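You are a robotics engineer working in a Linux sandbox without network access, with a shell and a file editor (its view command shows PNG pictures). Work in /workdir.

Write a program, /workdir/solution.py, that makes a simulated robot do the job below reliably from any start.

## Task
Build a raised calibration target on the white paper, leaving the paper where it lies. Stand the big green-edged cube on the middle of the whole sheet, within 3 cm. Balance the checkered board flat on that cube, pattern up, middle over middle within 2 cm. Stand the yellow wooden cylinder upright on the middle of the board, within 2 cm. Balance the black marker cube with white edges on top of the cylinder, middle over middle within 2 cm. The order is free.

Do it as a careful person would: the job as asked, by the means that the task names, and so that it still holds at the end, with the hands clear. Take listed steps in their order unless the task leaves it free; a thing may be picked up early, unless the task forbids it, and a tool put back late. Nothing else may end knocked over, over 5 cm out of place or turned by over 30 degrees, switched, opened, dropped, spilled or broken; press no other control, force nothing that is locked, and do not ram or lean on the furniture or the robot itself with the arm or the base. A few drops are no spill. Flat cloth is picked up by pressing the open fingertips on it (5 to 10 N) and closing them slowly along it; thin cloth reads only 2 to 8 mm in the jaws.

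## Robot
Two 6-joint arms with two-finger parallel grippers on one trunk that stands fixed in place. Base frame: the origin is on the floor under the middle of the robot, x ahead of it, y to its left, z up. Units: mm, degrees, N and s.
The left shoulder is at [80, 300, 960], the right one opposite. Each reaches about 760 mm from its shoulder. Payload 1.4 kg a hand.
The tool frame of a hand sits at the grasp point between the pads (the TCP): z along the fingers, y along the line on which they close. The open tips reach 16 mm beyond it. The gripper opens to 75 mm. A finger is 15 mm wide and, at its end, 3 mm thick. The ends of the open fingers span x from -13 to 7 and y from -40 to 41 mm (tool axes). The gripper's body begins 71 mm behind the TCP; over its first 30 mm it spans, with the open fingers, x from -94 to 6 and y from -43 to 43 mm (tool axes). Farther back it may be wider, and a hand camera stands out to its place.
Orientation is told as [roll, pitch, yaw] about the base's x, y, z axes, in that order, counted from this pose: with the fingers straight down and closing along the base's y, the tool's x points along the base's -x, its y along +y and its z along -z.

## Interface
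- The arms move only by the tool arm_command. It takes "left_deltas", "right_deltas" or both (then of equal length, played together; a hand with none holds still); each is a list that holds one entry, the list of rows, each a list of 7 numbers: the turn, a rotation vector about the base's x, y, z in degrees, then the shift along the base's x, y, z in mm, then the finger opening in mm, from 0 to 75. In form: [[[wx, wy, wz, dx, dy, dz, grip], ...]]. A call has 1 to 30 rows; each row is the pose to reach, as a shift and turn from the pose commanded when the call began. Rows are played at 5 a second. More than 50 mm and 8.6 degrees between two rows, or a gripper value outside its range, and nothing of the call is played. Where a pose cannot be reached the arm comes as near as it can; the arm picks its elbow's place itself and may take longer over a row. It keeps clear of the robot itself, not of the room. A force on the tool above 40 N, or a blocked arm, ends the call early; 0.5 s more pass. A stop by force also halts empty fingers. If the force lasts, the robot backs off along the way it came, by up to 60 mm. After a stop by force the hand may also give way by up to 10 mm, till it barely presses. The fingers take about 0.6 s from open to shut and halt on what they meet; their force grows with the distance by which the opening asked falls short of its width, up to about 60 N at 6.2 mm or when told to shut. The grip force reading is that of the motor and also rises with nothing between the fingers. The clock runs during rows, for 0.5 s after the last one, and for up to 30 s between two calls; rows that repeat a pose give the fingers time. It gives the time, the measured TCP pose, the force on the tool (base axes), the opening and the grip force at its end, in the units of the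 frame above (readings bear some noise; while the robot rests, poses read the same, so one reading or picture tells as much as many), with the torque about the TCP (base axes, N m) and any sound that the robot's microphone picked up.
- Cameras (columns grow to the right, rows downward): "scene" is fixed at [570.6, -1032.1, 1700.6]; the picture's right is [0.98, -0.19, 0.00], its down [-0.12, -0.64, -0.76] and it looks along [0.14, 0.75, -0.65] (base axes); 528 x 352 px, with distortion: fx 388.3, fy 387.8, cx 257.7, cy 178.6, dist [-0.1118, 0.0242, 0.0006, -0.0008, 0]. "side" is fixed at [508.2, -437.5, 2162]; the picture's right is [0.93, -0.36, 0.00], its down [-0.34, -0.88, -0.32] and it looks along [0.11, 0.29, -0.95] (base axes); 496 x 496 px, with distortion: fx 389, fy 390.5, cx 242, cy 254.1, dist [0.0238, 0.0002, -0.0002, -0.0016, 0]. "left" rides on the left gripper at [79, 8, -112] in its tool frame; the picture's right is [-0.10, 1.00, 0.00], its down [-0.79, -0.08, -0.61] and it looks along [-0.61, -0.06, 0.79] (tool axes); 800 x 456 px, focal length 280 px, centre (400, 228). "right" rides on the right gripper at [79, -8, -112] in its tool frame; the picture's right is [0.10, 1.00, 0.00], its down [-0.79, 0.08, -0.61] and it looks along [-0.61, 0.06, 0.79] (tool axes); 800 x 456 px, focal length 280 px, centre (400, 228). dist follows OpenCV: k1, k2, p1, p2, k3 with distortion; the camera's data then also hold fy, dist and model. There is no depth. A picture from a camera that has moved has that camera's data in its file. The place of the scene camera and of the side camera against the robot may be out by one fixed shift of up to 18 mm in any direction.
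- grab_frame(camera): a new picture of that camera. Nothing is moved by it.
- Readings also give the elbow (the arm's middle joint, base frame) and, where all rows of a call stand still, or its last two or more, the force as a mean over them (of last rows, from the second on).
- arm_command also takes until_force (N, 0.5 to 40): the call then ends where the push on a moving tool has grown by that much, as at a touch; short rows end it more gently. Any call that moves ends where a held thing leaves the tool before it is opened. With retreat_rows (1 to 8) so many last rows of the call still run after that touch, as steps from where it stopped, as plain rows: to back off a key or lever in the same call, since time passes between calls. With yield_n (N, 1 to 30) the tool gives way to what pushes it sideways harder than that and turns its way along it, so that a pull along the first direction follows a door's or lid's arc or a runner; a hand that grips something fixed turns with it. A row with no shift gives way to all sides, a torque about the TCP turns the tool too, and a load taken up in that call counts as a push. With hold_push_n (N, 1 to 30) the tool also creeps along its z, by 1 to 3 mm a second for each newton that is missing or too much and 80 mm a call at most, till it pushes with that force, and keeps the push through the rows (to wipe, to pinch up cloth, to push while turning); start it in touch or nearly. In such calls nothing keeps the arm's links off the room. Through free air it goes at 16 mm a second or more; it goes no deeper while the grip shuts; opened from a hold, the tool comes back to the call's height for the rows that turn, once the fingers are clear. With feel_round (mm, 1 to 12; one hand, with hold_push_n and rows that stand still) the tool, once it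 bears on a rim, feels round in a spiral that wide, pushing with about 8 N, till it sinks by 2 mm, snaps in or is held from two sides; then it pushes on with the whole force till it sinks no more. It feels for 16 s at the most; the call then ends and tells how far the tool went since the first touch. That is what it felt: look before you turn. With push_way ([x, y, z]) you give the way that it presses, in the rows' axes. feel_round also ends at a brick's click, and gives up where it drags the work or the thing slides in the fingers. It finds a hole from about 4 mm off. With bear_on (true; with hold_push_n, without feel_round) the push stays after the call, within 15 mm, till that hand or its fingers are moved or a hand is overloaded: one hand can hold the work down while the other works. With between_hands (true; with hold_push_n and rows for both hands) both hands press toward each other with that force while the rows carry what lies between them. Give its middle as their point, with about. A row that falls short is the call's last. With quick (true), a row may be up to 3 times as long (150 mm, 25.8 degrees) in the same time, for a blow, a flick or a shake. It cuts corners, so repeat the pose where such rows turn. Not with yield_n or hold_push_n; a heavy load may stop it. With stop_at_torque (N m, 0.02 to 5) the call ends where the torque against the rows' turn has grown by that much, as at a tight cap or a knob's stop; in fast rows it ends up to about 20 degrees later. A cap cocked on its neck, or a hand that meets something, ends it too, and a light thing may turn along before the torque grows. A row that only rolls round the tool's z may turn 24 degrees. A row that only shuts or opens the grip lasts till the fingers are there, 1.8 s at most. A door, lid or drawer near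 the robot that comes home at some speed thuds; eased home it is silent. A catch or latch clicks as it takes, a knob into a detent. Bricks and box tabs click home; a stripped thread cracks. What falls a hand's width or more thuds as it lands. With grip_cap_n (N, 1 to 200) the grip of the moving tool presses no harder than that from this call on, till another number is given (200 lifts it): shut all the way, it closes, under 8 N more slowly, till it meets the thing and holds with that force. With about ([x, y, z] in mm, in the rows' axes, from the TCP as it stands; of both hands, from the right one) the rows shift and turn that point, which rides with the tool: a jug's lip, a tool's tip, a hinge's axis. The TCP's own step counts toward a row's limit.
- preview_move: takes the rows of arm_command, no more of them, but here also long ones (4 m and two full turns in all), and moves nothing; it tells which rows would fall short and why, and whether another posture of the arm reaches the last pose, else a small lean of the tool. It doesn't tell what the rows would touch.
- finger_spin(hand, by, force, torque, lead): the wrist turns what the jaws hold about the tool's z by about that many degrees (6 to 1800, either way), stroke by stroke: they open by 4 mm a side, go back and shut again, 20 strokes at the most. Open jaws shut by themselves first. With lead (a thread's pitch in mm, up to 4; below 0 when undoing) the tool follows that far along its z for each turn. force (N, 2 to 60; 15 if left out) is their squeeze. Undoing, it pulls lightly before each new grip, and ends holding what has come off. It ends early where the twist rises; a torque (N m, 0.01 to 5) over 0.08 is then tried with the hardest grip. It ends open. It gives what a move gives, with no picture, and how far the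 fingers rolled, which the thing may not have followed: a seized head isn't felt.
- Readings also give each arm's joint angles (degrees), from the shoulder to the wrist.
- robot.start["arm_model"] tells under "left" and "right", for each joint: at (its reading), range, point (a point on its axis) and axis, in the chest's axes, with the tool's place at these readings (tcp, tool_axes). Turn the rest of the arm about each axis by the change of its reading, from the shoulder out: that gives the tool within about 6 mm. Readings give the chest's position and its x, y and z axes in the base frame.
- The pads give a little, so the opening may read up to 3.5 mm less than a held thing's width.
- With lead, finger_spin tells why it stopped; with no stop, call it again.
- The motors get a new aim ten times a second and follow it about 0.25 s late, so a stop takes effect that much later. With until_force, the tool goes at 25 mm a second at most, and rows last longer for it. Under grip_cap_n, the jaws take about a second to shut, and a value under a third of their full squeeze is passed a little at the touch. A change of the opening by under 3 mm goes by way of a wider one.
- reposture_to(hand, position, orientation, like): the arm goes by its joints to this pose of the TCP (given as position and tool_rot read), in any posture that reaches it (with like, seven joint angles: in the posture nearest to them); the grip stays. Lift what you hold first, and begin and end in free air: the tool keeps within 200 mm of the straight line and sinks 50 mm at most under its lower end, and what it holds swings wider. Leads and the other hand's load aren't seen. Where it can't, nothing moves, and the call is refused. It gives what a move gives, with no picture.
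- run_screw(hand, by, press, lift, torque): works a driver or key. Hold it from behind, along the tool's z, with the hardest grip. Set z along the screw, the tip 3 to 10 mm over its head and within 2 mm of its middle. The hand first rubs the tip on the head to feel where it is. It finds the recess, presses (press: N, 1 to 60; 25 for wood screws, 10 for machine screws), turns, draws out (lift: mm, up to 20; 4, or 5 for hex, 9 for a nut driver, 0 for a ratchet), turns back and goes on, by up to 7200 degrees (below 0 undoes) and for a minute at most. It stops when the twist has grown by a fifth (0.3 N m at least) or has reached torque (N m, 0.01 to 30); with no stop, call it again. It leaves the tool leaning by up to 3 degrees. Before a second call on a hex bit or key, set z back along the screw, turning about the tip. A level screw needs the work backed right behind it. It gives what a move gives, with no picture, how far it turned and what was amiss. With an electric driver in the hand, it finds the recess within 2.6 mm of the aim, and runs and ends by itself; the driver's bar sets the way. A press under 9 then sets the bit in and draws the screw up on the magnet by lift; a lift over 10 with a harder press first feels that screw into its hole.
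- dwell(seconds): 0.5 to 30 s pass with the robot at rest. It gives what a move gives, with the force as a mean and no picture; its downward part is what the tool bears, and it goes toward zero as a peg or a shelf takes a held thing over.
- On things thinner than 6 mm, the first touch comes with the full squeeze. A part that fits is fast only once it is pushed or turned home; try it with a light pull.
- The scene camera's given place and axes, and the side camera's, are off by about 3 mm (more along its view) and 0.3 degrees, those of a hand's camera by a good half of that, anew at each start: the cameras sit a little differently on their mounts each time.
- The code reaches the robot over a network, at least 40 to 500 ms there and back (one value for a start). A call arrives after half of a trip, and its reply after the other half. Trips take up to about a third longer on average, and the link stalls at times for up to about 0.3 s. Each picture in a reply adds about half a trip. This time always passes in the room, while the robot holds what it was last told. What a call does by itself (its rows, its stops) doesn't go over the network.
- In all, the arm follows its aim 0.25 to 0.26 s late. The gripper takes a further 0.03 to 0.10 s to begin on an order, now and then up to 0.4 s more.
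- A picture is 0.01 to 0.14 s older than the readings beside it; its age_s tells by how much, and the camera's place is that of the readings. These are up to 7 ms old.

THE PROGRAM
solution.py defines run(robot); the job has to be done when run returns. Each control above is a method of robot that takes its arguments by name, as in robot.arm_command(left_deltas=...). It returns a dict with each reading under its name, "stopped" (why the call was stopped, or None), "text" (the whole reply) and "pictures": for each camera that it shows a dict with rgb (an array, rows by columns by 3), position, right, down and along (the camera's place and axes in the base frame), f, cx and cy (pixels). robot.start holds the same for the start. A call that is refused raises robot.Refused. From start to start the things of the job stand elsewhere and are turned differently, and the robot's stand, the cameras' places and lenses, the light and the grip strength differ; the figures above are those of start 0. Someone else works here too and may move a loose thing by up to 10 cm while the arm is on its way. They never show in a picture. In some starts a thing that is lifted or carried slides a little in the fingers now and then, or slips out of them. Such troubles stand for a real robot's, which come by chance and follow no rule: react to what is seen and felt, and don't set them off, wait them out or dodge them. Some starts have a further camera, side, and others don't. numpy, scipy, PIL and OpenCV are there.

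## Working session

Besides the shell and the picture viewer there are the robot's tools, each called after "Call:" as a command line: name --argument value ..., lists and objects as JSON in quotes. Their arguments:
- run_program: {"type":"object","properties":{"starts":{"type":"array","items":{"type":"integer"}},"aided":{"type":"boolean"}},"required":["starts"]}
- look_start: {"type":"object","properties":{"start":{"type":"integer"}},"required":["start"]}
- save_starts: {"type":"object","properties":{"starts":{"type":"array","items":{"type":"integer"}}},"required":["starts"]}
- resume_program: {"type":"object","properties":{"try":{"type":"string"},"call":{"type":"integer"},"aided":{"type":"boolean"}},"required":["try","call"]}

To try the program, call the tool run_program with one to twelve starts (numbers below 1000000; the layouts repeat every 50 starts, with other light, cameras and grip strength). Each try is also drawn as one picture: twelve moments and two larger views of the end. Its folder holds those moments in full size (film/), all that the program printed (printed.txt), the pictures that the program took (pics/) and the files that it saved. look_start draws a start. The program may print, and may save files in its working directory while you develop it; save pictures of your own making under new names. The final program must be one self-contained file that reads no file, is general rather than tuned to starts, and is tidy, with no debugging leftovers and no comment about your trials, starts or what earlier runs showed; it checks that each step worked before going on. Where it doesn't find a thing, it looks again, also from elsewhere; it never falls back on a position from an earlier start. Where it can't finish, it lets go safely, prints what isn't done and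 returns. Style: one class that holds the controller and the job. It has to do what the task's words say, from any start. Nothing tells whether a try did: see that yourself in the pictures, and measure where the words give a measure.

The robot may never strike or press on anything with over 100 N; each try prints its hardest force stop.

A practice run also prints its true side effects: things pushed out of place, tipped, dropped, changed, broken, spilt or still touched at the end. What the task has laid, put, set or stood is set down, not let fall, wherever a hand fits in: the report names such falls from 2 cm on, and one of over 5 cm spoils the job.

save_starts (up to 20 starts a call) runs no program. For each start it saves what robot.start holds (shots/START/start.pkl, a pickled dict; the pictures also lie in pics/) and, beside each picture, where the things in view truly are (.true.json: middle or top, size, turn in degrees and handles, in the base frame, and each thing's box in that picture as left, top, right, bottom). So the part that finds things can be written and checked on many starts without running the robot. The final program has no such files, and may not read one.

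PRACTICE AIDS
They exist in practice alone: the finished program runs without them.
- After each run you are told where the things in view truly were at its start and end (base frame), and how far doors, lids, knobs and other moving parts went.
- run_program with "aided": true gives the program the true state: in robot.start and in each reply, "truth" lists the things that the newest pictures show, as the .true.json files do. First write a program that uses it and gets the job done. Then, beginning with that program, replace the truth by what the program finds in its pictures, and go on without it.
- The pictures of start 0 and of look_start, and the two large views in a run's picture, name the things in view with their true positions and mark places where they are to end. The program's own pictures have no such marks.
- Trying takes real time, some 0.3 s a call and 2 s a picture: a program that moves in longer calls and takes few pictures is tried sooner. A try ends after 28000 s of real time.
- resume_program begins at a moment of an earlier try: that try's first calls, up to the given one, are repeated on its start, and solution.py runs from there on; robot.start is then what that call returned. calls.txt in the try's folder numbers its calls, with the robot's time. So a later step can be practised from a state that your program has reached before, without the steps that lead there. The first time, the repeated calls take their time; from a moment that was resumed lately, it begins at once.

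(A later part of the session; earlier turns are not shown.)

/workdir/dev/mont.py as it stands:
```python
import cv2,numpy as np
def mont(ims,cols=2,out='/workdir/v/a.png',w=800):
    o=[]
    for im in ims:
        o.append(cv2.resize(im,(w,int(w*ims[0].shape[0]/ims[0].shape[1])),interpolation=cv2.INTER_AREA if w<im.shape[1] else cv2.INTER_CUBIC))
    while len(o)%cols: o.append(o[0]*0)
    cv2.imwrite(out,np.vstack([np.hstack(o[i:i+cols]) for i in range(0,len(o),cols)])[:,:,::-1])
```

View /workdir/runs/053_start915/film.png

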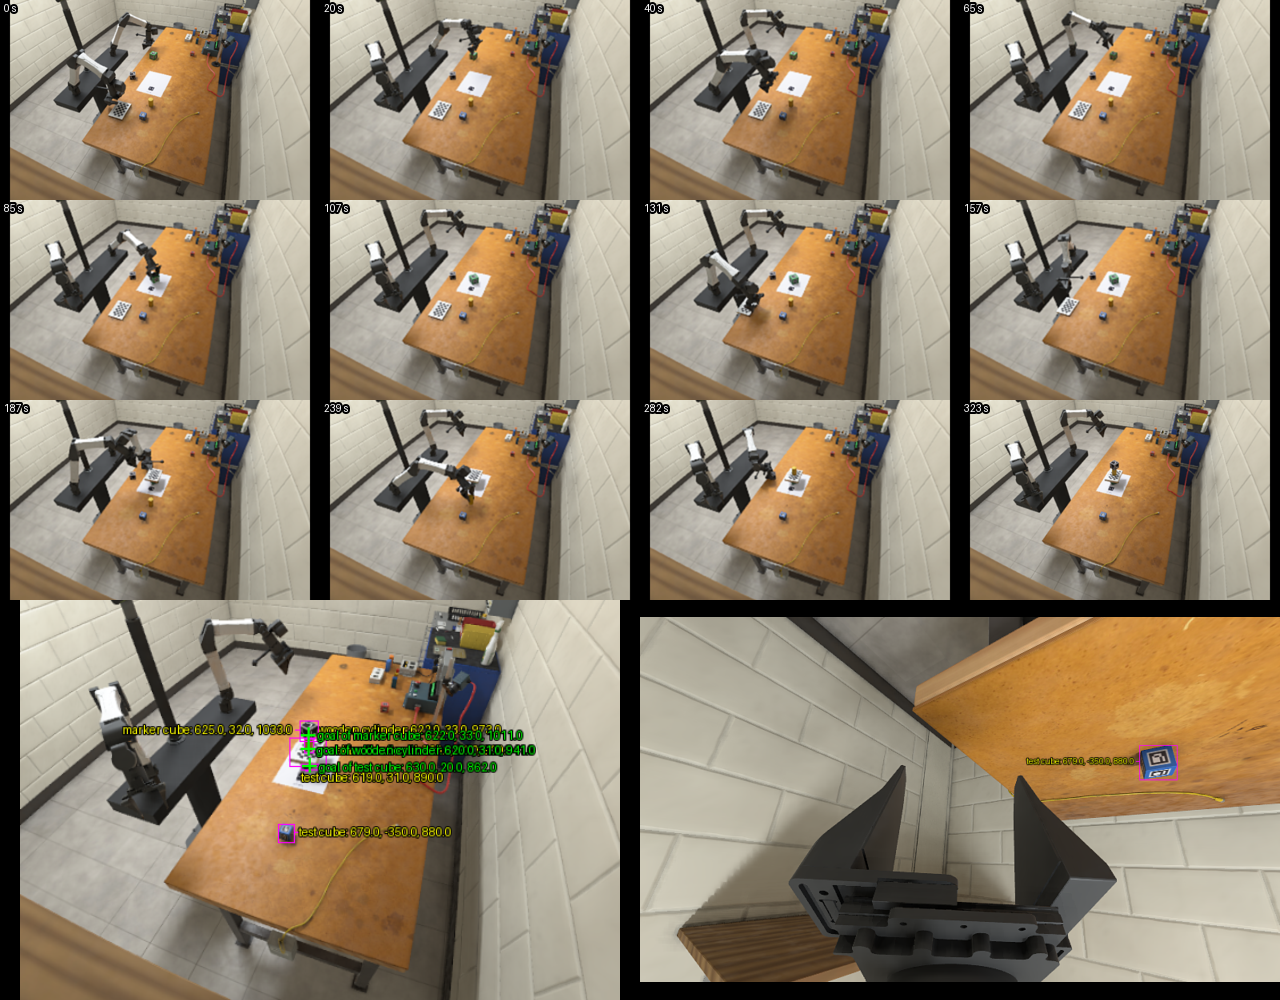

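Call:
run_program --starts '[924,925,926,927,928,929,930,931,932,933,934,935]'

```text
start 924: the program ran to its end; ended at 342 s after 146 calls; force stops 0; side effects: none; picture: runs/054_start924/film.png
truly, at the start (base frame, mm): test cube middle [475.0, 255.0, 890.0], turned -145.0 degrees; workbench top top [764.0, -80.0, 860.0], turned -90.0 degrees; calibration board middle [433.0, -255.0, 869.0], turned -90.0 degrees; wooden cylinder middle [548.0, -234.0, 895.0], turned -130.0 degrees; marker cube middle [457.0, 19.0, 885.0], turned -42.0 degrees; test cube middle [655.0, -400.0, 880.0], turned -90.0 degrees; paper sheet middle [630.0, -30.0, 860.0], its own corners [[527.0, 113.0, 860.0], [517.0, -166.0, 861.0], [733.0, -173.0, 860.0], [743.0, 106.0, 861.0]], 100% lying open
truly, at the end (base frame, mm): test cube middle [632.0, -32.0, 890.0], turned -122.0 degrees; workbench top top [764.0, -80.0, 860.0], turned -90.0 degrees; calibration board middle [633.0, -33.0, 929.0], turned -89.0 degrees; wooden cylinder middle [634.0, -29.0, 973.0], turned -178.0 degrees; marker cube middle [638.0, -31.0, 1033.0], turned -32.0 degrees; test cube middle [655.0, -400.0, 880.0], turned -90.0 degrees
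Done: the green cube is 3 mm from the middle of the paper.
Done: the checkered board is 2 mm from the middle of the green cube.
Done: the cylinder is 5 mm from the middle of the checkered board.
Done: the marker cube is 2 mm from the middle of the cylinder.

start 925: the program ran to its end; ended at 345 s after 162 calls; force stops 0; side effects: none; picture: runs/054_start925/film.png
truly, at the start (base frame, mm): test cube middle [621.0, 370.0, 890.0], turned 129.0 degrees; workbench top top [764.0, 20.0, 860.0], turned -90.0 degrees; calibration board middle [536.0, -250.0, 869.0], turned -90.0 degrees; wooden cylinder middle [588.0, -130.0, 895.0], turned -107.0 degrees; marker cube middle [463.0, 26.0, 885.0], turned 2.0 degrees; test cube middle [687.0, -300.0, 880.0], turned -90.0 degrees; paper sheet middle [630.0, 70.0, 860.0], its own corners [[527.0, 213.0, 860.0], [517.0, -66.0, 861.0], [733.0, -73.0, 860.0], [743.0, 206.0, 861.0]], 100% lying open
truly, at the end (base frame, mm): test cube middle [631.0, 72.0, 890.0], turned 58.0 degrees; workbench top top [764.0, 20.0, 860.0], turned -90.0 degrees; calibration board middle [633.0, 70.0, 929.0], turned -90.0 degrees; wooden cylinder middle [636.0, 69.0, 973.0], turned -123.0 degrees; marker cube middle [637.0, 69.0, 1033.0], turned -24.0 degrees
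Done: the green cube is 2 mm from the middle of the paper.
Done: the checkered board is 3 mm from the middle of the green cube.
Done: the cylinder is 5 mm from the middle of the checkered board.
Done: the marker cube is 1 mm from the middle of the cylinder.

start 926: the program ran to its end; ended at 313 s after 148 calls; force stops 0; side effects: none; picture: runs/054_start926/film.png
truly, at the start (base frame, mm): test cube middle [544.0, 170.0, 890.0], turned -6.0 degrees; workbench top top [714.0, -80.0, 860.0], turned -90.0 degrees; calibration board middle [385.0, -162.0, 869.0], turned -90.0 degrees; wooden cylinder middle [647.0, -223.0, 895.0], turned -114.0 degrees; marker cube middle [430.0, 36.0, 885.0], turned 18.0 degrees; test cube middle [616.0, -400.0, 880.0], turned -90.0 degrees; paper sheet middle [580.0, -30.0, 860.0], its own corners [[477.0, 113.0, 860.0], [467.0, -166.0, 861.0], [683.0, -173.0, 860.0], [693.0, 106.0, 861.0]], 100% lying open
truly, at the end (base frame, mm): test cube middle [582.0, -30.0, 890.0], turned 106.0 degrees; workbench top top [714.0, -80.0, 860.0], turned -90.0 degrees; calibration board middle [581.0, -28.0, 929.0], turned 0.0 degrees; wooden cylinder middle [585.0, -25.0, 973.0], turned -34.0 degrees; marker cube middle [587.0, -24.0, 1033.0], turned 25.0 degrees; test cube middle [616.0, -400.0, 880.0], turned -90.0 degrees
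Done: the green cube is 1 mm from the middle of the paper.
Done: the checkered board is 1 mm from the middle of the green cube.
Done: the cylinder is 7 mm from the middle of the checkered board.
Done: the marker cube is 2 mm from the middle of the cylinder.

start 927: the program ran to its end; ended at 355 s after 163 calls; force stops 0; side effects: none; picture: runs/054_start927/film.png
truly, at the start (base frame, mm): test cube middle [549.0, 258.0, 890.0], turned -64.0 degrees; workbench top top [764.0, 20.0, 860.0], turned -90.0 degrees; calibration board middle [511.0, -257.0, 869.0], turned -90.0 degrees; wooden cylinder middle [608.0, -123.0, 895.0], turned 56.0 degrees; marker cube middle [454.0, 145.0, 885.0], turned 147.0 degrees; test cube middle [680.0, -300.0, 880.0], turned -90.0 degrees; paper sheet middle [630.0, 70.0, 860.0], its own corners [[527.0, 213.0, 860.0], [517.0, -66.0, 861.0], [733.0, -73.0, 860.0], [743.0, 206.0, 861.0]], 100% lying open
truly, at the end (base frame, mm): test cube middle [633.0, 68.0, 890.0], turned -131.0 degrees; workbench top top [764.0, 20.0, 860.0], turned -90.0 degrees; calibration board middle [632.0, 69.0, 929.0], turned 0.0 degrees; wooden cylinder middle [636.0, 68.0, 973.0], turned 88.0 degrees; marker cube middle [640.0, 66.0, 1033.0], turned 156.0 degrees; test cube middle [680.0, -300.0, 880.0], turned -90.0 degrees
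Done: the green cube is 1 mm from the middle of the paper.
Done: the checkered board is 1 mm from the middle of the green cube.
Done: the cylinder is 6 mm from the middle of the checkered board.
Done: the marker cube is 4 mm from the middle of the cylinder.

start 928: the program ran to its end; ended at 347 s after 140 calls; force stops 0; side effects: none; picture: runs/054_start928/film.png
truly, at the start (base frame, mm): test cube middle [560.0, 233.0, 890.0], turned 152.0 degrees; workbench top top [764.0, -30.0, 860.0], turned -90.0 degrees; calibration board middle [529.0, -249.0, 869.0], turned -90.0 degrees; wooden cylinder middle [642.0, -265.0, 895.0], turned -12.0 degrees; marker cube middle [481.0, 86.0, 885.0], turned 106.0 degrees; test cube middle [649.0, -350.0, 880.0], turned -90.0 degrees; paper sheet middle [630.0, 20.0, 860.0], its own corners [[527.0, 163.0, 860.0], [517.0, -116.0, 861.0], [733.0, -123.0, 860.0], [743.0, 156.0, 861.0]], 100% lying open
truly, at the end (base frame, mm): test cube middle [631.0, 18.0, 890.0], turned 130.0 degrees; workbench top top [764.0, -30.0, 860.0], turned -90.0 degrees; calibration board middle [630.0, 20.0, 929.0], turned -9.0 degrees; wooden cylinder middle [633.0, 21.0, 973.0], turned -44.0 degrees; marker cube middle [634.0, 20.0, 1033.0], turned 66.0 degrees; test cube middle [649.0, -350.0, 880.0], turned -90.0 degrees
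Done: the green cube is 2 mm from the middle of the paper.
Done: the checkered board is 1 mm from the middle of the green cube.
Done: the cylinder is 4 mm from the middle of the checkered board.
Done: the marker cube is 0 mm from the middle of the cylinder.

start 929: the program ran to its end; ended at 321 s after 151 calls; force stops 0; side effects: none; picture: runs/054_start929/film.png
truly, at the start (base frame, mm): test cube middle [436.0, 236.0, 890.0], turned 179.0 degrees; workbench top top [764.0, -30.0, 860.0], turned -90.0 degrees; calibration board middle [560.0, -252.0, 869.0], turned -90.0 degrees; wooden cylinder middle [670.0, -204.0, 895.0], turned -118.0 degrees; marker cube middle [474.0, 139.0, 885.0], turned -115.0 degrees; test cube middle [677.0, -350.0, 880.0], turned -90.0 degrees; paper sheet middle [630.0, 20.0, 860.0], its own corners [[527.0, 163.0, 860.0], [517.0, -116.0, 861.0], [733.0, -123.0, 860.0], [743.0, 156.0, 861.0]], 100% lying open
truly, at the end (base frame, mm): test cube middle [630.0, 18.0, 890.0], turned 164.0 degrees; workbench top top [764.0, -30.0, 860.0], turned -90.0 degrees; calibration board middle [630.0, 22.0, 929.0], turned -15.0 degrees; wooden cylinder middle [636.0, 26.0, 973.0], turned -52.0 degrees; marker cube middle [638.0, 25.0, 1033.0], turned -114.0 degrees; test cube middle [677.0, -350.0, 880.0], turned -90.0 degrees
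Done: the green cube is 2 mm from the middle of the paper.
Done: the checkered board is 2 mm from the middle of the green cube.
Done: the cylinder is 9 mm from the middle of the checkered board.
Done: the marker cube is 1 mm from the middle of the cylinder.

start 930: the program ran to its end; ended at 306 s after 145 calls; force stops 0; side effects: none; picture: runs/054_start930/film.png
truly, at the start (base frame, mm): test cube middle [360.0, 246.0, 890.0], turned 163.0 degrees; workbench top top [714.0, 20.0, 860.0], turned -90.0 degrees; calibration board middle [377.0, -263.0, 869.0], turned -90.0 degrees; wooden cylinder middle [729.0, -59.0, 895.0], turned 111.0 degrees; marker cube middle [493.0, 246.0, 885.0], turned 95.0 degrees; test cube middle [664.0, -325.0, 880.0], turned -90.0 degrees; sensor cable middle [788.0, -475.0, 767.0]; paper sheet middle [580.0, 70.0, 860.0], its own corners [[477.0, 213.0, 860.0], [467.0, -66.0, 861.0], [683.0, -73.0, 860.0], [693.0, 206.0, 861.0]], 100% lying open
truly, at the end (base frame, mm): test cube middle [581.0, 67.0, 890.0], turned 52.0 degrees; workbench top top [714.0, 20.0, 860.0], turned -90.0 degrees; calibration board middle [581.0, 66.0, 929.0], turned 0.0 degrees; wooden cylinder middle [586.0, 70.0, 973.0], turned 118.0 degrees; marker cube middle [586.0, 69.0, 1033.0], turned 66.0 degrees; test cube middle [664.0, -325.0, 880.0], turned -90.0 degrees
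Done: the green cube is 4 mm from the middle of the paper.
Done: the checkered board is 1 mm from the middle of the green cube.
Done: the cylinder is 7 mm from the middle of the checkered board.
Done: the marker cube is 1 mm from the middle of the cylinder.

start 931: the program ran to its end; ended at 316 s after 133 calls; force stops 0; side effects: none; picture: runs/054_start931/film.png
truly, at the start (base frame, mm): test cube middle [532.0, 350.0, 890.0], turned -163.0 degrees; workbench top top [714.0, 20.0, 860.0], turned -90.0 degrees; calibration board middle [416.0, -247.0, 869.0], turned -90.0 degrees; wooden cylinder middle [520.0, -177.0, 895.0], turned 75.0 degrees; marker cube middle [355.0, 199.0, 885.0], turned 98.0 degrees; test cube middle [623.0, -300.0, 880.0], turned -90.0 degrees
truly, at the end (base frame, mm): test cube middle [581.0, 69.0, 890.0], turned 148.0 degrees; workbench top top [714.0, 20.0, 860.0], turned -90.0 degrees; calibration board middle [579.0, 71.0, 929.0], turned 0.0 degrees; wooden cylinder middle [583.0, 70.0, 973.0], turned 75.0 degrees; marker cube middle [585.0, 69.0, 1033.0], turned 66.0 degrees; test cube middle [623.0, -300.0, 880.0], turned -90.0 degrees
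Done: the green cube is 1 mm from the middle of the paper.
Done: the checkered board is 3 mm from the middle of the green cube.
Done: the cylinder is 5 mm from the middle of the checkered board.
Done: the marker cube is 2 mm from the middle of the cylinder.

start 932: the program ran to its end; ended at 323 s after 157 calls; force stops 0; side effects: none; picture: runs/054_start932/film.png
truly, at the start (base frame, mm): test cube middle [476.0, 241.0, 890.0], turned 24.0 degrees; workbench top top [764.0, -30.0, 860.0], turned -90.0 degrees; calibration board middle [417.0, -243.0, 869.0], turned -90.0 degrees; wooden cylinder middle [513.0, -181.0, 895.0], turned -49.0 degrees; marker cube middle [473.0, 136.0, 885.0], turned 38.0 degrees; test cube middle [689.0, -350.0, 880.0], turned -90.0 degrees; paper sheet middle [630.0, 20.0, 860.0], its own corners [[527.0, 163.0, 860.0], [517.0, -116.0, 861.0], [733.0, -123.0, 860.0], [743.0, 156.0, 861.0]], 100% lying open
truly, at the end (base frame, mm): test cube middle [628.0, 20.0, 890.0], turned 74.0 degrees; workbench top top [764.0, -30.0, 860.0], turned -90.0 degrees; calibration board middle [628.0, 19.0, 929.0], turned -16.0 degrees; wooden cylinder middle [631.0, 22.0, 973.0], turned 14.0 degrees; marker cube middle [634.0, 21.0, 1033.0], turned -24.0 degrees; test cube middle [689.0, -350.0, 880.0], turned -90.0 degrees
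Done: the green cube is 2 mm from the middle of the paper.
Done: the checkered board is 2 mm from the middle of the green cube.
Done: the cylinder is 6 mm from the middle of the checkered board.
Done: the marker cube is 2 mm from the middle of the cylinder.

start 933: the program ran to its end; ended at 296 s after 132 calls; force stops 0; side effects: none; picture: runs/054_start933/film.png
truly, at the start (base frame, mm): test cube middle [454.0, 284.0, 890.0], turned -48.0 degrees; workbench top top [764.0, -30.0, 860.0], turned -90.0 degrees; calibration board middle [450.0, -142.0, 869.0], turned -90.0 degrees; wooden cylinder middle [753.0, -175.0, 895.0], turned -170.0 degrees; marker cube middle [435.0, 154.0, 885.0], turned -157.0 degrees; test cube middle [685.0, -350.0, 880.0], turned -90.0 degrees; paper sheet middle [630.0, 20.0, 860.0], its own corners [[527.0, 163.0, 860.0], [517.0, -116.0, 861.0], [733.0, -123.0, 860.0], [743.0, 156.0, 861.0]], 100% lying open
truly, at the end (base frame, mm): test cube middle [632.0, 18.0, 890.0], turned -33.0 degrees; workbench top top [764.0, -30.0, 860.0], turned -90.0 degrees; calibration board middle [631.0, 19.0, 929.0], turned 7.0 degrees; wooden cylinder middle [635.0, 21.0, 973.0], turned -142.0 degrees; marker cube middle [634.0, 20.0, 1033.0], turned 155.0 degrees; test cube middle [685.0, -350.0, 880.0], turned -90.0 degrees
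Done: the green cube is 2 mm from the middle of the paper.
Done: the checkered board is 1 mm from the middle of the green cube.
Done: the cylinder is 5 mm from the middle of the checkered board.
Done: the marker cube is 1 mm from the middle of the cylinder.

start 934: the program ran to its end; ended at 288 s after 132 calls; force stops 0; side effects: none; picture: runs/054_start934/film.png
truly, at the start (base frame, mm): test cube middle [553.0, 208.0, 890.0], turned -114.0 degrees; workbench top top [764.0, -80.0, 860.0], turned -90.0 degrees; calibration board middle [430.0, -202.0, 869.0], turned -90.0 degrees; wooden cylinder middle [608.0, -208.0, 895.0], turned -58.0 degrees; marker cube middle [448.0, 37.0, 885.0], turned 118.0 degrees; test cube middle [649.0, -400.0, 880.0], turned -90.0 degrees; paper sheet middle [630.0, -30.0, 860.0], its own corners [[527.0, 113.0, 860.0], [517.0, -166.0, 861.0], [733.0, -173.0, 860.0], [743.0, 106.0, 861.0]], 100% lying open
truly, at the end (base frame, mm): test cube middle [633.0, -34.0, 890.0], turned -130.0 degrees; workbench top top [764.0, -80.0, 860.0], turned -90.0 degrees; calibration board middle [635.0, -33.0, 929.0], turned -97.0 degrees; wooden cylinder middle [636.0, -32.0, 973.0], turned -96.0 degrees; marker cube middle [639.0, -29.0, 1033.0], turned 114.0 degrees; test cube middle [649.0, -400.0, 880.0], turned -90.0 degrees
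Done: the green cube is 4 mm from the middle of the paper.
Done: the checkered board is 1 mm from the middle of the green cube.
Done: the cylinder is 3 mm from the middle of the checkered board.
Done: the marker cube is 3 mm from the middle of the cylinder.

start 935: the program ran to its end; ended at 319 s after 149 calls; force stops 0; side effects: none; picture: runs/054_start935/film.png
truly, at the start (base frame, mm): test cube middle [532.0, 225.0, 890.0], turned 13.0 degrees; workbench top top [764.0, -30.0, 860.0], turned -90.0 degrees; calibration board middle [517.0, -204.0, 869.0], turned -90.0 degrees; wooden cylinder middle [694.0, -256.0, 895.0], turned 5.0 degrees; marker cube middle [420.0, 212.0, 885.0], turned -93.0 degrees; test cube middle [649.0, -350.0, 880.0], turned -90.0 degrees; paper sheet middle [630.0, 20.0, 860.0], its own corners [[527.0, 163.0, 860.0], [517.0, -116.0, 861.0], [733.0, -123.0, 860.0], [743.0, 156.0, 861.0]], 100% lying open
truly, at the end (base frame, mm): test cube middle [630.0, 18.0, 890.0], turned 74.0 degrees; workbench top top [764.0, -30.0, 860.0], turned -90.0 degrees; calibration board middle [630.0, 19.0, 929.0], turned -40.0 degrees; wooden cylinder middle [632.0, 22.0, 973.0], turned 70.0 degrees; marker cube middle [634.0, 20.0, 1033.0], turned -114.0 degrees; test cube middle [649.0, -350.0, 880.0], turned -90.0 degrees
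Done: the green cube is 2 mm from the middle of the paper.
Done: the checkered board is 1 mm from the middle of the green cube.
Done: the cylinder is 6 mm from the middle of the checkered board.
Done: the marker cube is 1 mm from the middle of the cylinder.
```

```bash
cd /workdir; cmp solution.py dev/final_053.py && echo same; cmp solution.py runs/054_start935/solution.py && echo same_as_run; grep -L Setback runs/05[34]_*/printed.txt | wc -l; grep -c "^class " solution.py; grep -n "#" solution.py | grep -v -- "-----" | cut -c1-170
```

```text
same
same_as_run
24
1
32:WEIGHT = {"green": 1.4, "board": 2.0, "cylinder": 0.45, "marker": 1.0}  # N
37:# Where a hand's camera looks first (y counts toward the hand's own side), and where it searches.
47:LEAST_FOLD = 10.0  # The elbow is never straightened further.
51:COMPLIANCE = np.array([0.72, 0.72, 0.72, 5.7, 5.7, 5.7])  # degrees per N m
55:BERTH = 28.0  # The room that is left round a travelling hand.
56:ARM_BERTH = 100.0  # The radius of the room that is left to the other arm.
60:# Spheres (x, y, z, radius) in the tool frame; a finger's y counts from its inner face.
74:# How far an arm may be from its readings: joint zeros, base pose, camera mount, joint play.
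81:# The filter's state: the errors of both arms, then a small step of each thing's pose.
85:JOSTLE = [2, 2, 0, 0, 0, 1]  # How far a thing may be shifted when another is set on it.
299:RIM_DEPTH = 16.0  # So far inside the board's rim the TCP goes.
340:LEAST_EASE = 0.1  # A plan that comes nearer to an obstacle or a joint's end is not carried out.
342:FOOTHOLD = 16.0  # So far behind the bench's edge the overhanging board's middle stays.
344:OVERRUN = 40.0  # So far a carrying hand goes on after it has lost its load.
345:LAST_PULL = 40.0  # With so much of the pull left, the board is looked at again.
347:SIGHT = np.array([-0.30, 0.0, 0.95])  # Along this the hand camera sees past the fingers.
348:FAST, CARRYING, SLOW, CREEPING = 40.0, 26.0, 12.0, 5.0  # mm a row
365:# The picture channel in which a thing stands out from the bench, and those that hint at it.
372:VENEER = 5.0  # So far down the bench's front has the colour of its top.
374:# The least error of a fitted pose, and the turns from which a search sets out.
382:# Steps that bring the board's squares onto themselves, and so can deceive a fit.
1015:            # The closing jaws turn a lying cylinder straight, so they may meet it askew.
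1021:            # A shallow or high grip reaches farther but holds less well, so it never counts as easy.
1266:            # The robot now counts on from about where the hand is; a load has drawn it down since.
1323:                # Sag under a load can pass for a block; the arm is free if it gets there after all.
1570:            # Its plain sides show only poorly how far it has slid along its axis.
1649:                # It may still be possible to stand it on its other end.
```

Call:
run_program --starts '[936,937,938,939,940,941,942,943,944,945,946,947]'

```text
start 936: the program ran to its end; ended at 302 s after 134 calls; force stops 0; side effects: none; picture: runs/055_start936/film.png
truly, at the start (base frame, mm): test cube middle [529.0, 342.0, 890.0], turned 12.0 degrees; workbench top top [764.0, -30.0, 860.0], turned -90.0 degrees; calibration board middle [525.0, -223.0, 869.0], turned -90.0 degrees; wooden cylinder middle [646.0, -225.0, 895.0], turned 109.0 degrees; marker cube middle [469.0, -4.0, 885.0], turned -140.0 degrees; test cube middle [666.0, -350.0, 880.0], turned -90.0 degrees; paper sheet middle [630.0, 20.0, 860.0], its own corners [[527.0, 163.0, 860.0], [517.0, -116.0, 861.0], [733.0, -123.0, 860.0], [743.0, 156.0, 861.0]], 100% lying open
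truly, at the end (base frame, mm): test cube middle [630.0, 19.0, 890.0], turned -32.0 degrees; workbench top top [764.0, -30.0, 860.0], turned -90.0 degrees; calibration board middle [629.0, 20.0, 929.0], turned -80.0 degrees; wooden cylinder middle [633.0, 22.0, 973.0], turned 76.0 degrees; marker cube middle [635.0, 23.0, 1033.0], turned -148.0 degrees; test cube middle [666.0, -350.0, 880.0], turned -90.0 degrees
Done: the green cube is 0 mm from the middle of the paper.
Done: the checkered board is 2 mm from the middle of the green cube.
Done: the cylinder is 6 mm from the middle of the checkered board.
Done: the marker cube is 1 mm from the middle of the cylinder.

start 937: the program ran to its end; ended at 397 s after 163 calls; force stops 0; side effects: none; picture: runs/055_start937/film.png
truly, at the start (base frame, mm): test cube middle [545.0, 255.0, 890.0], turned -166.0 degrees; workbench top top [714.0, 20.0, 860.0], turned -90.0 degrees; calibration board middle [434.0, -257.0, 869.0], turned -90.0 degrees; wooden cylinder middle [609.0, -245.0, 895.0], turned 37.0 degrees; marker cube middle [366.0, 207.0, 885.0], turned 13.0 degrees; paper sheet middle [580.0, 70.0, 860.0], its own corners [[477.0, 213.0, 860.0], [467.0, -66.0, 861.0], [683.0, -73.0, 860.0], [693.0, 206.0, 861.0]], 100% lying open; test cube middle [664.0, -319.0, 880.0], turned -90.0 degrees
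truly, at the end (base frame, mm): test cube middle [581.0, 69.0, 890.0], turned 157.0 degrees; workbench top top [714.0, 20.0, 860.0], turned -90.0 degrees; calibration board middle [581.0, 69.0, 929.0], turned 16.0 degrees; wooden cylinder middle [583.0, 69.0, 973.0], turned 29.0 degrees; marker cube middle [583.0, 67.0, 1033.0], turned 65.0 degrees; test cube middle [664.0, -319.0, 880.0], turned -90.0 degrees
Done: the green cube is 1 mm from the middle of the paper.
Done: the checkered board is 1 mm from the middle of the green cube.
Done: the cylinder is 3 mm from the middle of the checkered board.
Done: the marker cube is 2 mm from the middle of the cylinder.

start 938: the program ran to its end; ended at 281 s after 129 calls; force stops 0; side effects: none; picture: runs/055_start938/film.png
truly, at the start (base frame, mm): test cube middle [513.0, 413.0, 890.0], turned -169.0 degrees; workbench top top [764.0, 20.0, 860.0], turned -90.0 degrees; calibration board middle [459.0, -221.0, 869.0], turned -90.0 degrees; wooden cylinder middle [573.0, -209.0, 895.0], turned 7.0 degrees; marker cube middle [423.0, 68.0, 885.0], turned 149.0 degrees; paper sheet middle [630.0, 70.0, 860.0], its own corners [[527.0, 213.0, 860.0], [517.0, -66.0, 861.0], [733.0, -73.0, 860.0], [743.0, 206.0, 861.0]], 100% lying open; test cube middle [672.0, -300.0, 880.0], turned -90.0 degrees
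truly, at the end (base frame, mm): test cube middle [632.0, 69.0, 890.0], turned 140.0 degrees; workbench top top [764.0, 20.0, 860.0], turned -90.0 degrees; calibration board middle [633.0, 70.0, 929.0], turned -88.0 degrees; wooden cylinder middle [637.0, 74.0, 973.0], turned -40.0 degrees; marker cube middle [640.0, 73.0, 1033.0], turned 156.0 degrees; test cube middle [672.0, -300.0, 880.0], turned -90.0 degrees
Done: the green cube is 2 mm from the middle of the paper.
Done: the checkered board is 2 mm from the middle of the green cube.
Done: the cylinder is 7 mm from the middle of the checkered board.
Done: the marker cube is 2 mm from the middle of the cylinder.

start 939: the program ran to its end; ended at 303 s after 132 calls; force stops 0; side effects: none; picture: runs/055_start939/film.png
truly, at the start (base frame, mm): test cube middle [508.0, 209.0, 890.0], turned -118.0 degrees; workbench top top [764.0, -80.0, 860.0], turned -90.0 degrees; calibration board middle [422.0, -255.0, 869.0], turned -90.0 degrees; wooden cylinder middle [630.0, -236.0, 895.0], turned 177.0 degrees; marker cube middle [443.0, -51.0, 885.0], turned 83.0 degrees; test cube middle [671.0, -400.0, 880.0], turned -90.0 degrees; paper sheet middle [630.0, -30.0, 860.0], its own corners [[527.0, 113.0, 860.0], [517.0, -166.0, 861.0], [733.0, -173.0, 860.0], [743.0, 106.0, 861.0]], 100% lying open
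truly, at the end (base frame, mm): test cube middle [631.0, -32.0, 890.0], turned -130.0 degrees; workbench top top [764.0, -80.0, 860.0], turned -90.0 degrees; calibration board middle [631.0, -33.0, 929.0], turned -80.0 degrees; wooden cylinder middle [634.0, -32.0, 973.0], turned 144.0 degrees; marker cube middle [635.0, -31.0, 1033.0], turned 115.0 degrees; test cube middle [671.0, -400.0, 880.0], turned -90.0 degrees
Done: the green cube is 2 mm from the middle of the paper.
Done: the checkered board is 1 mm from the middle of the green cube.
Done: the cylinder is 5 mm from the middle of the checkered board.
Done: the marker cube is 1 mm from the middle of the cylinder.

start 940: the program ran to its end; ended at 340 s after 149 calls; force stops 0; side effects: none; picture: runs/055_start940/film.png
truly, at the start (base frame, mm): test cube middle [547.0, 277.0, 890.0], turned -121.0 degrees; workbench top top [714.0, -30.0, 860.0], turned -90.0 degrees; calibration board middle [419.0, -324.0, 869.0], turned -90.0 degrees; wooden cylinder middle [531.0, -212.0, 895.0], turned 45.0 degrees; marker cube middle [410.0, 69.0, 885.0], turned -140.0 degrees; test cube middle [599.0, -350.0, 880.0], turned -90.0 degrees; paper sheet middle [580.0, 20.0, 860.0], its own corners [[477.0, 163.0, 860.0], [467.0, -116.0, 861.0], [683.0, -123.0, 860.0], [693.0, 156.0, 861.0]], 100% lying open
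truly, at the end (base frame, mm): test cube middle [580.0, 20.0, 890.0], turned -138.0 degrees; workbench top top [714.0, -30.0, 860.0], turned -90.0 degrees; calibration board middle [578.0, 19.0, 929.0], turned -81.0 degrees; wooden cylinder middle [580.0, 22.0, 973.0], turned -3.0 degrees; marker cube middle [583.0, 21.0, 1033.0], turned 156.0 degrees; test cube middle [599.0, -350.0, 880.0], turned -90.0 degrees
Done: the green cube is 0 mm from the middle of the paper.
Done: the checkered board is 1 mm from the middle of the green cube.
Done: the cylinder is 4 mm from the middle of the checkered board.
Done: the marker cube is 0 mm from the middle of the cylinder.

start 941: the program ran to its end; ended at 329 s after 146 calls; force stops 0; side effects: none; picture: runs/055_start941/film.png
truly, at the start (base frame, mm): test cube middle [493.0, 310.0, 890.0], turned 19.0 degrees; workbench top top [714.0, 20.0, 860.0], turned -90.0 degrees; calibration board middle [533.0, -178.0, 869.0], turned -90.0 degrees; wooden cylinder middle [650.0, -104.0, 895.0], turned -60.0 degrees; marker cube middle [394.0, 170.0, 885.0], turned 101.0 degrees; test cube middle [664.0, -326.0, 880.0], turned -90.0 degrees; paper sheet middle [580.0, 70.0, 860.0], its own corners [[477.0, 213.0, 860.0], [467.0, -66.0, 861.0], [683.0, -73.0, 860.0], [693.0, 206.0, 861.0]], 100% lying open; sensor cable middle [788.0, -475.0, 767.0]
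truly, at the end (base frame, mm): test cube middle [577.0, 70.0, 890.0], turned -38.0 degrees; workbench top top [714.0, 20.0, 860.0], turned -90.0 degrees; calibration board middle [575.0, 71.0, 929.0], turned 0.0 degrees; wooden cylinder middle [578.0, 72.0, 973.0], turned -77.0 degrees; marker cube middle [579.0, 71.0, 1033.0], turned 156.0 degrees; test cube middle [664.0, -326.0, 880.0], turned -90.0 degrees
Done: the green cube is 5 mm from the middle of the paper.
Done: the checkered board is 1 mm from the middle of the green cube.
Done: the cylinder is 4 mm from the middle of the checkered board.
Done: the marker cube is 1 mm from the middle of the cylinder.

start 942: the program ran to its end; ended at 287 s after 141 calls; force stops 0; side effects: none; picture: runs/055_start942/film.png
truly, at the start (base frame, mm): test cube middle [434.0, 239.0, 890.0], turned 103.0 degrees; workbench top top [764.0, -30.0, 860.0], turned -90.0 degrees; calibration board middle [541.0, -351.0, 869.0], turned -90.0 degrees; wooden cylinder middle [596.0, -211.0, 895.0], turned -142.0 degrees; marker cube middle [441.0, -16.0, 885.0], turned -70.0 degrees; test cube middle [685.0, -350.0, 880.0], turned -90.0 degrees; paper sheet middle [630.0, 20.0, 860.0], its own corners [[527.0, 163.0, 860.0], [517.0, -116.0, 861.0], [733.0, -123.0, 860.0], [743.0, 156.0, 861.0]], 100% lying open
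truly, at the end (base frame, mm): test cube middle [634.0, 17.0, 890.0], turned 66.0 degrees; workbench top top [764.0, -30.0, 860.0], turned -90.0 degrees; calibration board middle [633.0, 17.0, 929.0], turned -88.0 degrees; wooden cylinder middle [637.0, 18.0, 973.0], turned 179.0 degrees; marker cube middle [640.0, 16.0, 1033.0], turned -113.0 degrees; test cube middle [685.0, -350.0, 880.0], turned -90.0 degrees
Done: the green cube is 2 mm from the middle of the paper.
Done: the checkered board is 1 mm from the middle of the green cube.
Done: the cylinder is 5 mm from the middle of the checkered board.
Done: the marker cube is 1 mm from the middle of the cylinder.

start 943: the program ran to its end; ended at 277 s after 131 calls; force stops 0; side effects: none; picture: runs/055_start943/film.png
truly, at the start (base frame, mm): test cube middle [479.0, 321.0, 890.0], turned -24.0 degrees; workbench top top [764.0, 70.0, 860.0], turned -90.0 degrees; calibration board middle [444.0, -256.0, 869.0], turned -90.0 degrees; wooden cylinder middle [529.0, -71.0, 895.0], turned -136.0 degrees; marker cube middle [434.0, 176.0, 885.0], turned -121.0 degrees; test cube middle [670.0, -250.0, 880.0], turned -90.0 degrees; paper sheet middle [630.0, 120.0, 860.0], its own corners [[527.0, 263.0, 860.0], [517.0, -16.0, 861.0], [733.0, -23.0, 860.0], [743.0, 256.0, 861.0]], 100% lying open
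truly, at the end (base frame, mm): test cube middle [633.0, 120.0, 890.0], turned -33.0 degrees; workbench top top [764.0, 70.0, 860.0], turned -90.0 degrees; calibration board middle [634.0, 120.0, 929.0], turned -97.0 degrees; wooden cylinder middle [639.0, 119.0, 973.0], turned -152.0 degrees; marker cube middle [640.0, 118.0, 1033.0], turned -107.0 degrees
Done: the green cube is 1 mm from the middle of the paper.
Done: the checkered board is 3 mm from the middle of the green cube.
Done: the cylinder is 7 mm from the middle of the checkered board.
Done: the marker cube is 2 mm from the middle of the cylinder.

start 944: the program ran to its end; ended at 488 s after 215 calls; force stops 1, the hardest at 40 N; side effects: none; picture: runs/055_start944/film.png
truly, at the start (base frame, mm): test cube middle [488.0, 314.0, 890.0], turned -75.0 degrees; workbench top top [764.0, -30.0, 860.0], turned -90.0 degrees; calibration board middle [541.0, -294.0, 869.0], turned -90.0 degrees; wooden cylinder middle [652.0, -291.0, 895.0], turned 54.0 degrees; marker cube middle [478.0, 54.0, 885.0], turned 17.0 degrees; test cube middle [683.0, -350.0, 880.0], turned -90.0 degrees; paper sheet middle [630.0, 20.0, 860.0], its own corners [[527.0, 163.0, 860.0], [517.0, -116.0, 861.0], [733.0, -123.0, 860.0], [743.0, 156.0, 861.0]], 100% lying open
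truly, at the end (base frame, mm): test cube middle [630.0, 19.0, 890.0], turned -39.0 degrees; workbench top top [764.0, -30.0, 860.0], turned -90.0 degrees; calibration board middle [631.0, 19.0, 929.0], turned -96.0 degrees; wooden cylinder middle [634.0, 18.0, 973.0], turned 42.0 degrees; marker cube middle [637.0, 17.0, 1033.0], turned -24.0 degrees
Setback: the right hand is held up.
Done: the green cube is 1 mm from the middle of the paper.
Done: the checkered board is 1 mm from the middle of the green cube.
Done: the cylinder is 7 mm from the middle of the checkered board.
Done: the marker cube is 2 mm from the middle of the cylinder.

start 945: the simulator could not run this start; take another

start 946: the program ran to its end; ended at 324 s after 158 calls; force stops 0; side effects: none; picture: runs/055_start946/film.png
truly, at the start (base frame, mm): test cube middle [421.0, 354.0, 890.0], turned 151.0 degrees; workbench top top [764.0, 20.0, 860.0], turned -90.0 degrees; calibration board middle [521.0, -260.0, 869.0], turned -90.0 degrees; wooden cylinder middle [649.0, -209.0, 895.0], turned -166.0 degrees; marker cube middle [428.0, 265.0, 885.0], turned -51.0 degrees; test cube middle [654.0, -300.0, 880.0], turned -90.0 degrees; paper sheet middle [630.0, 70.0, 860.0], its own corners [[527.0, 213.0, 860.0], [517.0, -66.0, 861.0], [733.0, -73.0, 860.0], [743.0, 206.0, 861.0]], 100% lying open
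truly, at the end (base frame, mm): test cube middle [635.0, 67.0, 890.0], turned -27.0 degrees; workbench top top [764.0, 20.0, 860.0], turned -90.0 degrees; calibration board middle [635.0, 65.0, 929.0], turned 16.0 degrees; wooden cylinder middle [639.0, 69.0, 973.0], turned 163.0 degrees; marker cube middle [640.0, 68.0, 1033.0], turned -114.0 degrees; test cube middle [654.0, -300.0, 880.0], turned -90.0 degrees
Done: the green cube is 7 mm from the middle of the paper.
Done: the checkered board is 1 mm from the middle of the green cube.
Done: the cylinder is 6 mm from the middle of the checkered board.
Done: the marker cube is 1 mm from the middle of the cylinder.

start 947: the program ran to its end; ended at 306 s after 147 calls; force stops 0; side effects: none; picture: runs/055_start947/film.png
truly, at the start (base frame, mm): test cube middle [496.0, 304.0, 890.0], turned -64.0 degrees; workbench top top [714.0, -30.0, 860.0], turned -90.0 degrees; calibration board middle [415.0, -299.0, 869.0], turned -90.0 degrees; wooden cylinder middle [469.0, -164.0, 895.0], turned 147.0 degrees; marker cube middle [394.0, 62.0, 885.0], turned -85.0 degrees; test cube middle [633.0, -350.0, 880.0], turned -90.0 degrees; paper sheet middle [580.0, 20.0, 860.0], its own corners [[477.0, 163.0, 860.0], [467.0, -116.0, 861.0], [683.0, -123.0, 860.0], [693.0, 156.0, 861.0]], 100% lying open
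truly, at the end (base frame, mm): test cube middle [579.0, 19.0, 890.0], turned -115.0 degrees; workbench top top [714.0, -30.0, 860.0], turned -90.0 degrees; calibration board middle [581.0, 19.0, 929.0], turned -81.0 degrees; wooden cylinder middle [584.0, 18.0, 973.0], turned 148.0 degrees; marker cube middle [587.0, 17.0, 1033.0], turned -122.0 degrees; test cube middle [633.0, -350.0, 880.0], turned -90.0 degrees
Done: the green cube is 2 mm from the middle of the paper.
Done: the checkered board is 3 mm from the middle of the green cube.
Done: the cylinder is 7 mm from the middle of the checkered board.
Done: the marker cube is 2 mm from the middle of the cylinder.
```

View /workdir/runs/055_start944/film.png

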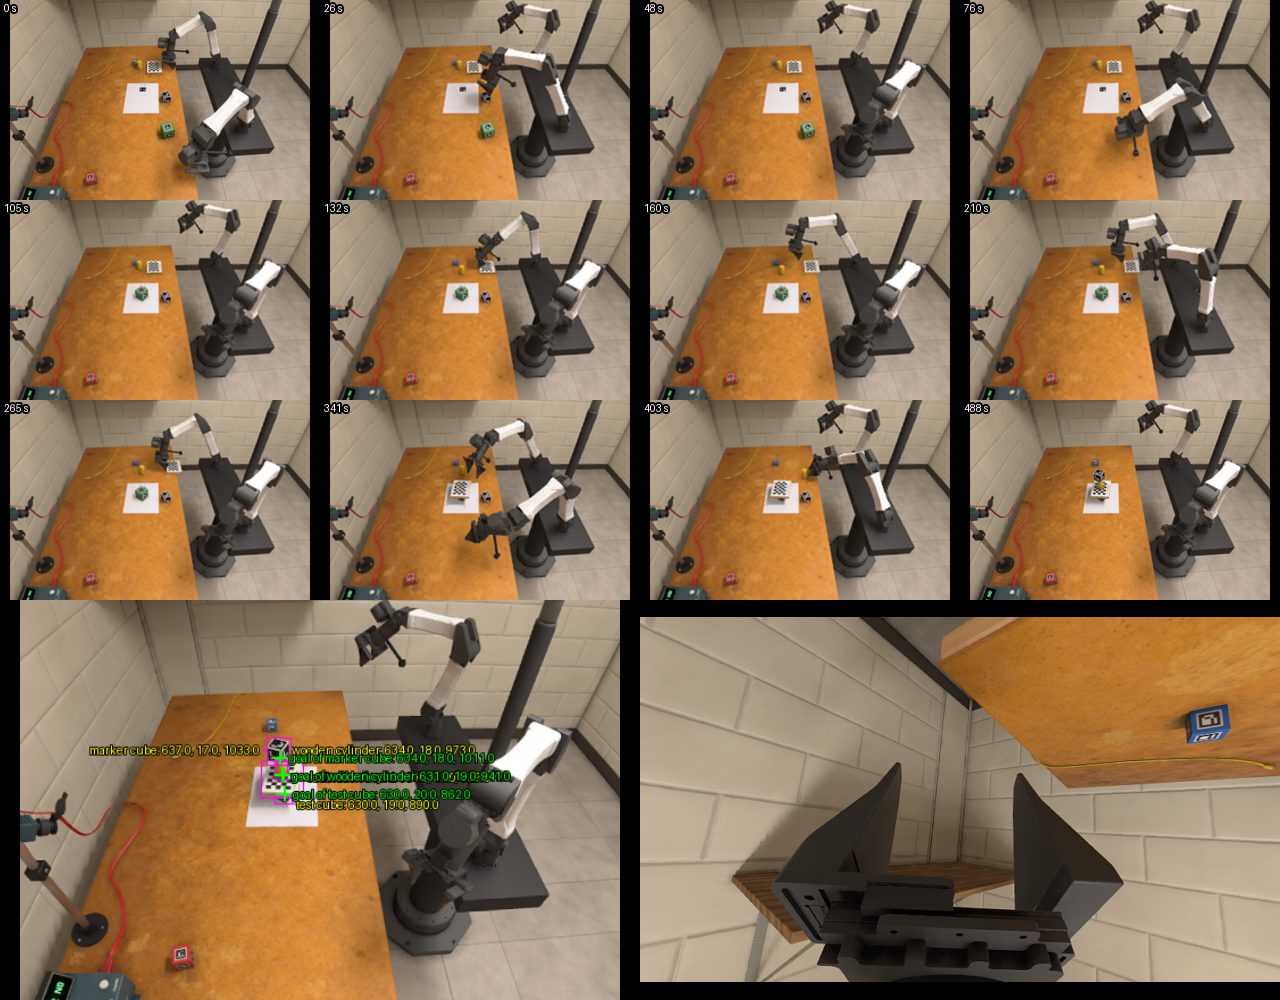

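```bash
cd /workdir/runs/055_start944; grep -v "arm_command\|grab_frame" calls.txt; awk '{printf "%s:%s%s ", $1,$2,substr($4,1,1)}' calls.txt | fold -w 200; echo; ls pics | grep png | tr '\n' ' '; head -c 600 pics/$(ls pics | grep json | sed -n 20p)
```

```text
43 93.7 s reposture_to
1:2.5a 2:5.7a 3:8.2a 4:11.5a 5:14.9a 6:15.2g 7:19.2a 8:19.3g 9:22.4a 10:22.6g 11:26.0a 12:26.1g 13:30.8a 14:34.2a 15:34.4g 16:37.0a 17:37.2g 18:40.1a 19:40.3g 20:43.2a 21:43.3g 22:47.9a 23:51.3a 24:51
.5g 25:55.2a 26:56.1a 27:61.4a 28:61.6g 29:65.7a 30:65.9g 31:69.0a 32:70.9a 33:72.8a 34:72.9g 35:75.8a 36:78.3a 37:83.1a 38:83.3g 39:86.9a 40:87.1g 41:91.5a 42:92.8a 43:93.7r 44:95.9a 45:98.8a 46:99.0
g 47:104.9a 48:105.8a 49:109.7a 50:109.9g 51:111.8a 52:113.7a 53:113.8g 54:117.1a 55:119.2a 56:121.1a 57:123.0a 58:123.2g 59:125.7a 60:127.8a 61:128.0g 62:132.5a 63:134.4a 64:136.3a 65:138.2a 66:138.3
g 67:141.5a 68:143.3a 69:145.2a 70:147.1a 71:147.3g 72:150.0a 73:152.9a 74:155.6a 75:155.8g 76:157.5a 77:160.4a 78:160.6g 79:167.3a 80:167.5g 81:173.3a 82:176.4a 83:178.5a 84:180.6a 85:182.5a 86:182.7
g 87:188.0a 88:190.9a 89:191.1g 90:197.9a 91:198.1g 92:199.8a 93:202.7a 94:202.8g 95:209.7a 96:209.8g 97:215.5a 98:218.6a 99:220.7a 100:222.6a 101:224.5a 102:224.6g 103:229.0a 104:232.5a 105:235.8a 10
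6:240.6a 107:240.7g 108:246.2a 109:247.1a 110:250.4a 111:250.6g 112:254.2a 113:254.6g 114:257.2a 115:257.4g 116:260.1a 117:262.0a 118:262.1g 119:264.7a 120:267.4a 121:270.2a 122:270.4g 123:275.1a 124:
276.1a 125:280.2a 126:284.3a 127:284.5g 128:287.6a 129:287.8g 130:290.7a 131:292.8a 132:294.7a 133:294.9g 134:297.5a 135:300.4a 136:306.3a 137:306.5g 138:311.7a 139:311.8g 140:314.7a 141:314.9g 142:31
7.7a 143:317.9g 144:321.0a 145:322.7a 146:324.8a 147:327.6a 148:327.8g 149:330.7a 150:330.9g 151:341.4a 152:345.3a 153:346.2a 154:349.1a 155:349.2g 156:353.5a 157:353.7g 158:356.9a 159:359.0a 160:359.
1g 161:361.9a 162:364.4a 163:367.8a 164:368.0g 165:371.0a 166:371.2g 167:377.3a 168:379.4a 169:381.1a 170:383.2a 171:386.1a 172:386.2g 173:392.0a 174:393.1a 175:399.0a 176:399.2g 177:402.6a 178:402.7g
 179:406.1a 180:408.1a 181:408.2g 182:411.0a 183:413.7a 184:417.9a 185:418.1g 186:424.4a 187:424.6g 188:430.8a 189:432.9a 190:434.5a 191:437.2a 192:440.1a 193:440.3g 194:441.8a 195:445.7a 196:445.9g 1
97:449.5a 198:449.7g 199:452.8a 200:454.8a 201:455.0g 202:458.2a 203:460.5a 204:465.1a 205:465.3g 206:468.2a 207:468.4g 208:472.2a 209:473.9a 210:476.2a 211:479.1a 212:479.2g 213:482.3a 214:482.5g 215
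:487.5a 
000_left.png 000_right.png 000_scene.png 000_side.png 008_left.png 011_left.png 013_left.png 016_left.png 020_right.png 022_right.png 025_right.png 027_right.png 031_right.png 037_left.png 039_left.png 044_left.png 050_left.png 052_left.png 060_left.png 065_right.png 069_right.png 075_right.png 079_right.png 085_right.png 091_right.png 096_right.png 100_right.png 102_left.png 110_right.png 113_right.png 116_right.png 119_right.png 122_left.png 129_right.png 135_left.png 140_right.png 142_right.png 144_right.png 147_right.png 152_right.png 158_left.png 160_left.png 164_left.png 169_left.png 171_right.png 174_left.png 176_right.png 181_left.png 183_right.png 189_right.png 191_right.png 194_right.png 199_right.png 201_right.png 208_right.png 212_left.png 215_left.png 218_left.png 222_left.png 225_left.png 231_left.png 234_left.png 237_left.png 240_left.png 244_left.png 246_left.png 252_left.png 254_left.png {"position": [487.1, -298.8, 1001.4], "right": [-0.0952, 0.9948, -0.0361], "down": [0.3592, 0.0682, 0.9308], "along": [0.9284, 0.0756, -0.3638], "f": 279.7, "cx": 400.0, "cy": 228.0, "age_s": 0.091}
```

```bash
cd /workdir/dev; python3 - <<'E'
import cv2,glob,json
from mont import mont
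P='/workdir/runs/055_start944/pics/'
fs=['065_right','069_right','075_right','079_right','085_right','091_right','096_right','100_right','102_left','110_right','113_right','116_right','119_right','122_left','129_right','135_left','140_right','142_right','144_right','147_right','152_right']
ims=[]
for f in fs:
    im=cv2.imread(P+f+'.png')[:,:,::-1].copy(); j=json.load(open(P+f+'.json')); cv2.putText(im,f+' %d %d %d'%tuple(j['position']),(5,445),0,1,(255,255,0),2); ims.append(im)
mont(ims,3,'/workdir/v/a.png',560)
E
```

```text
(no output)
```

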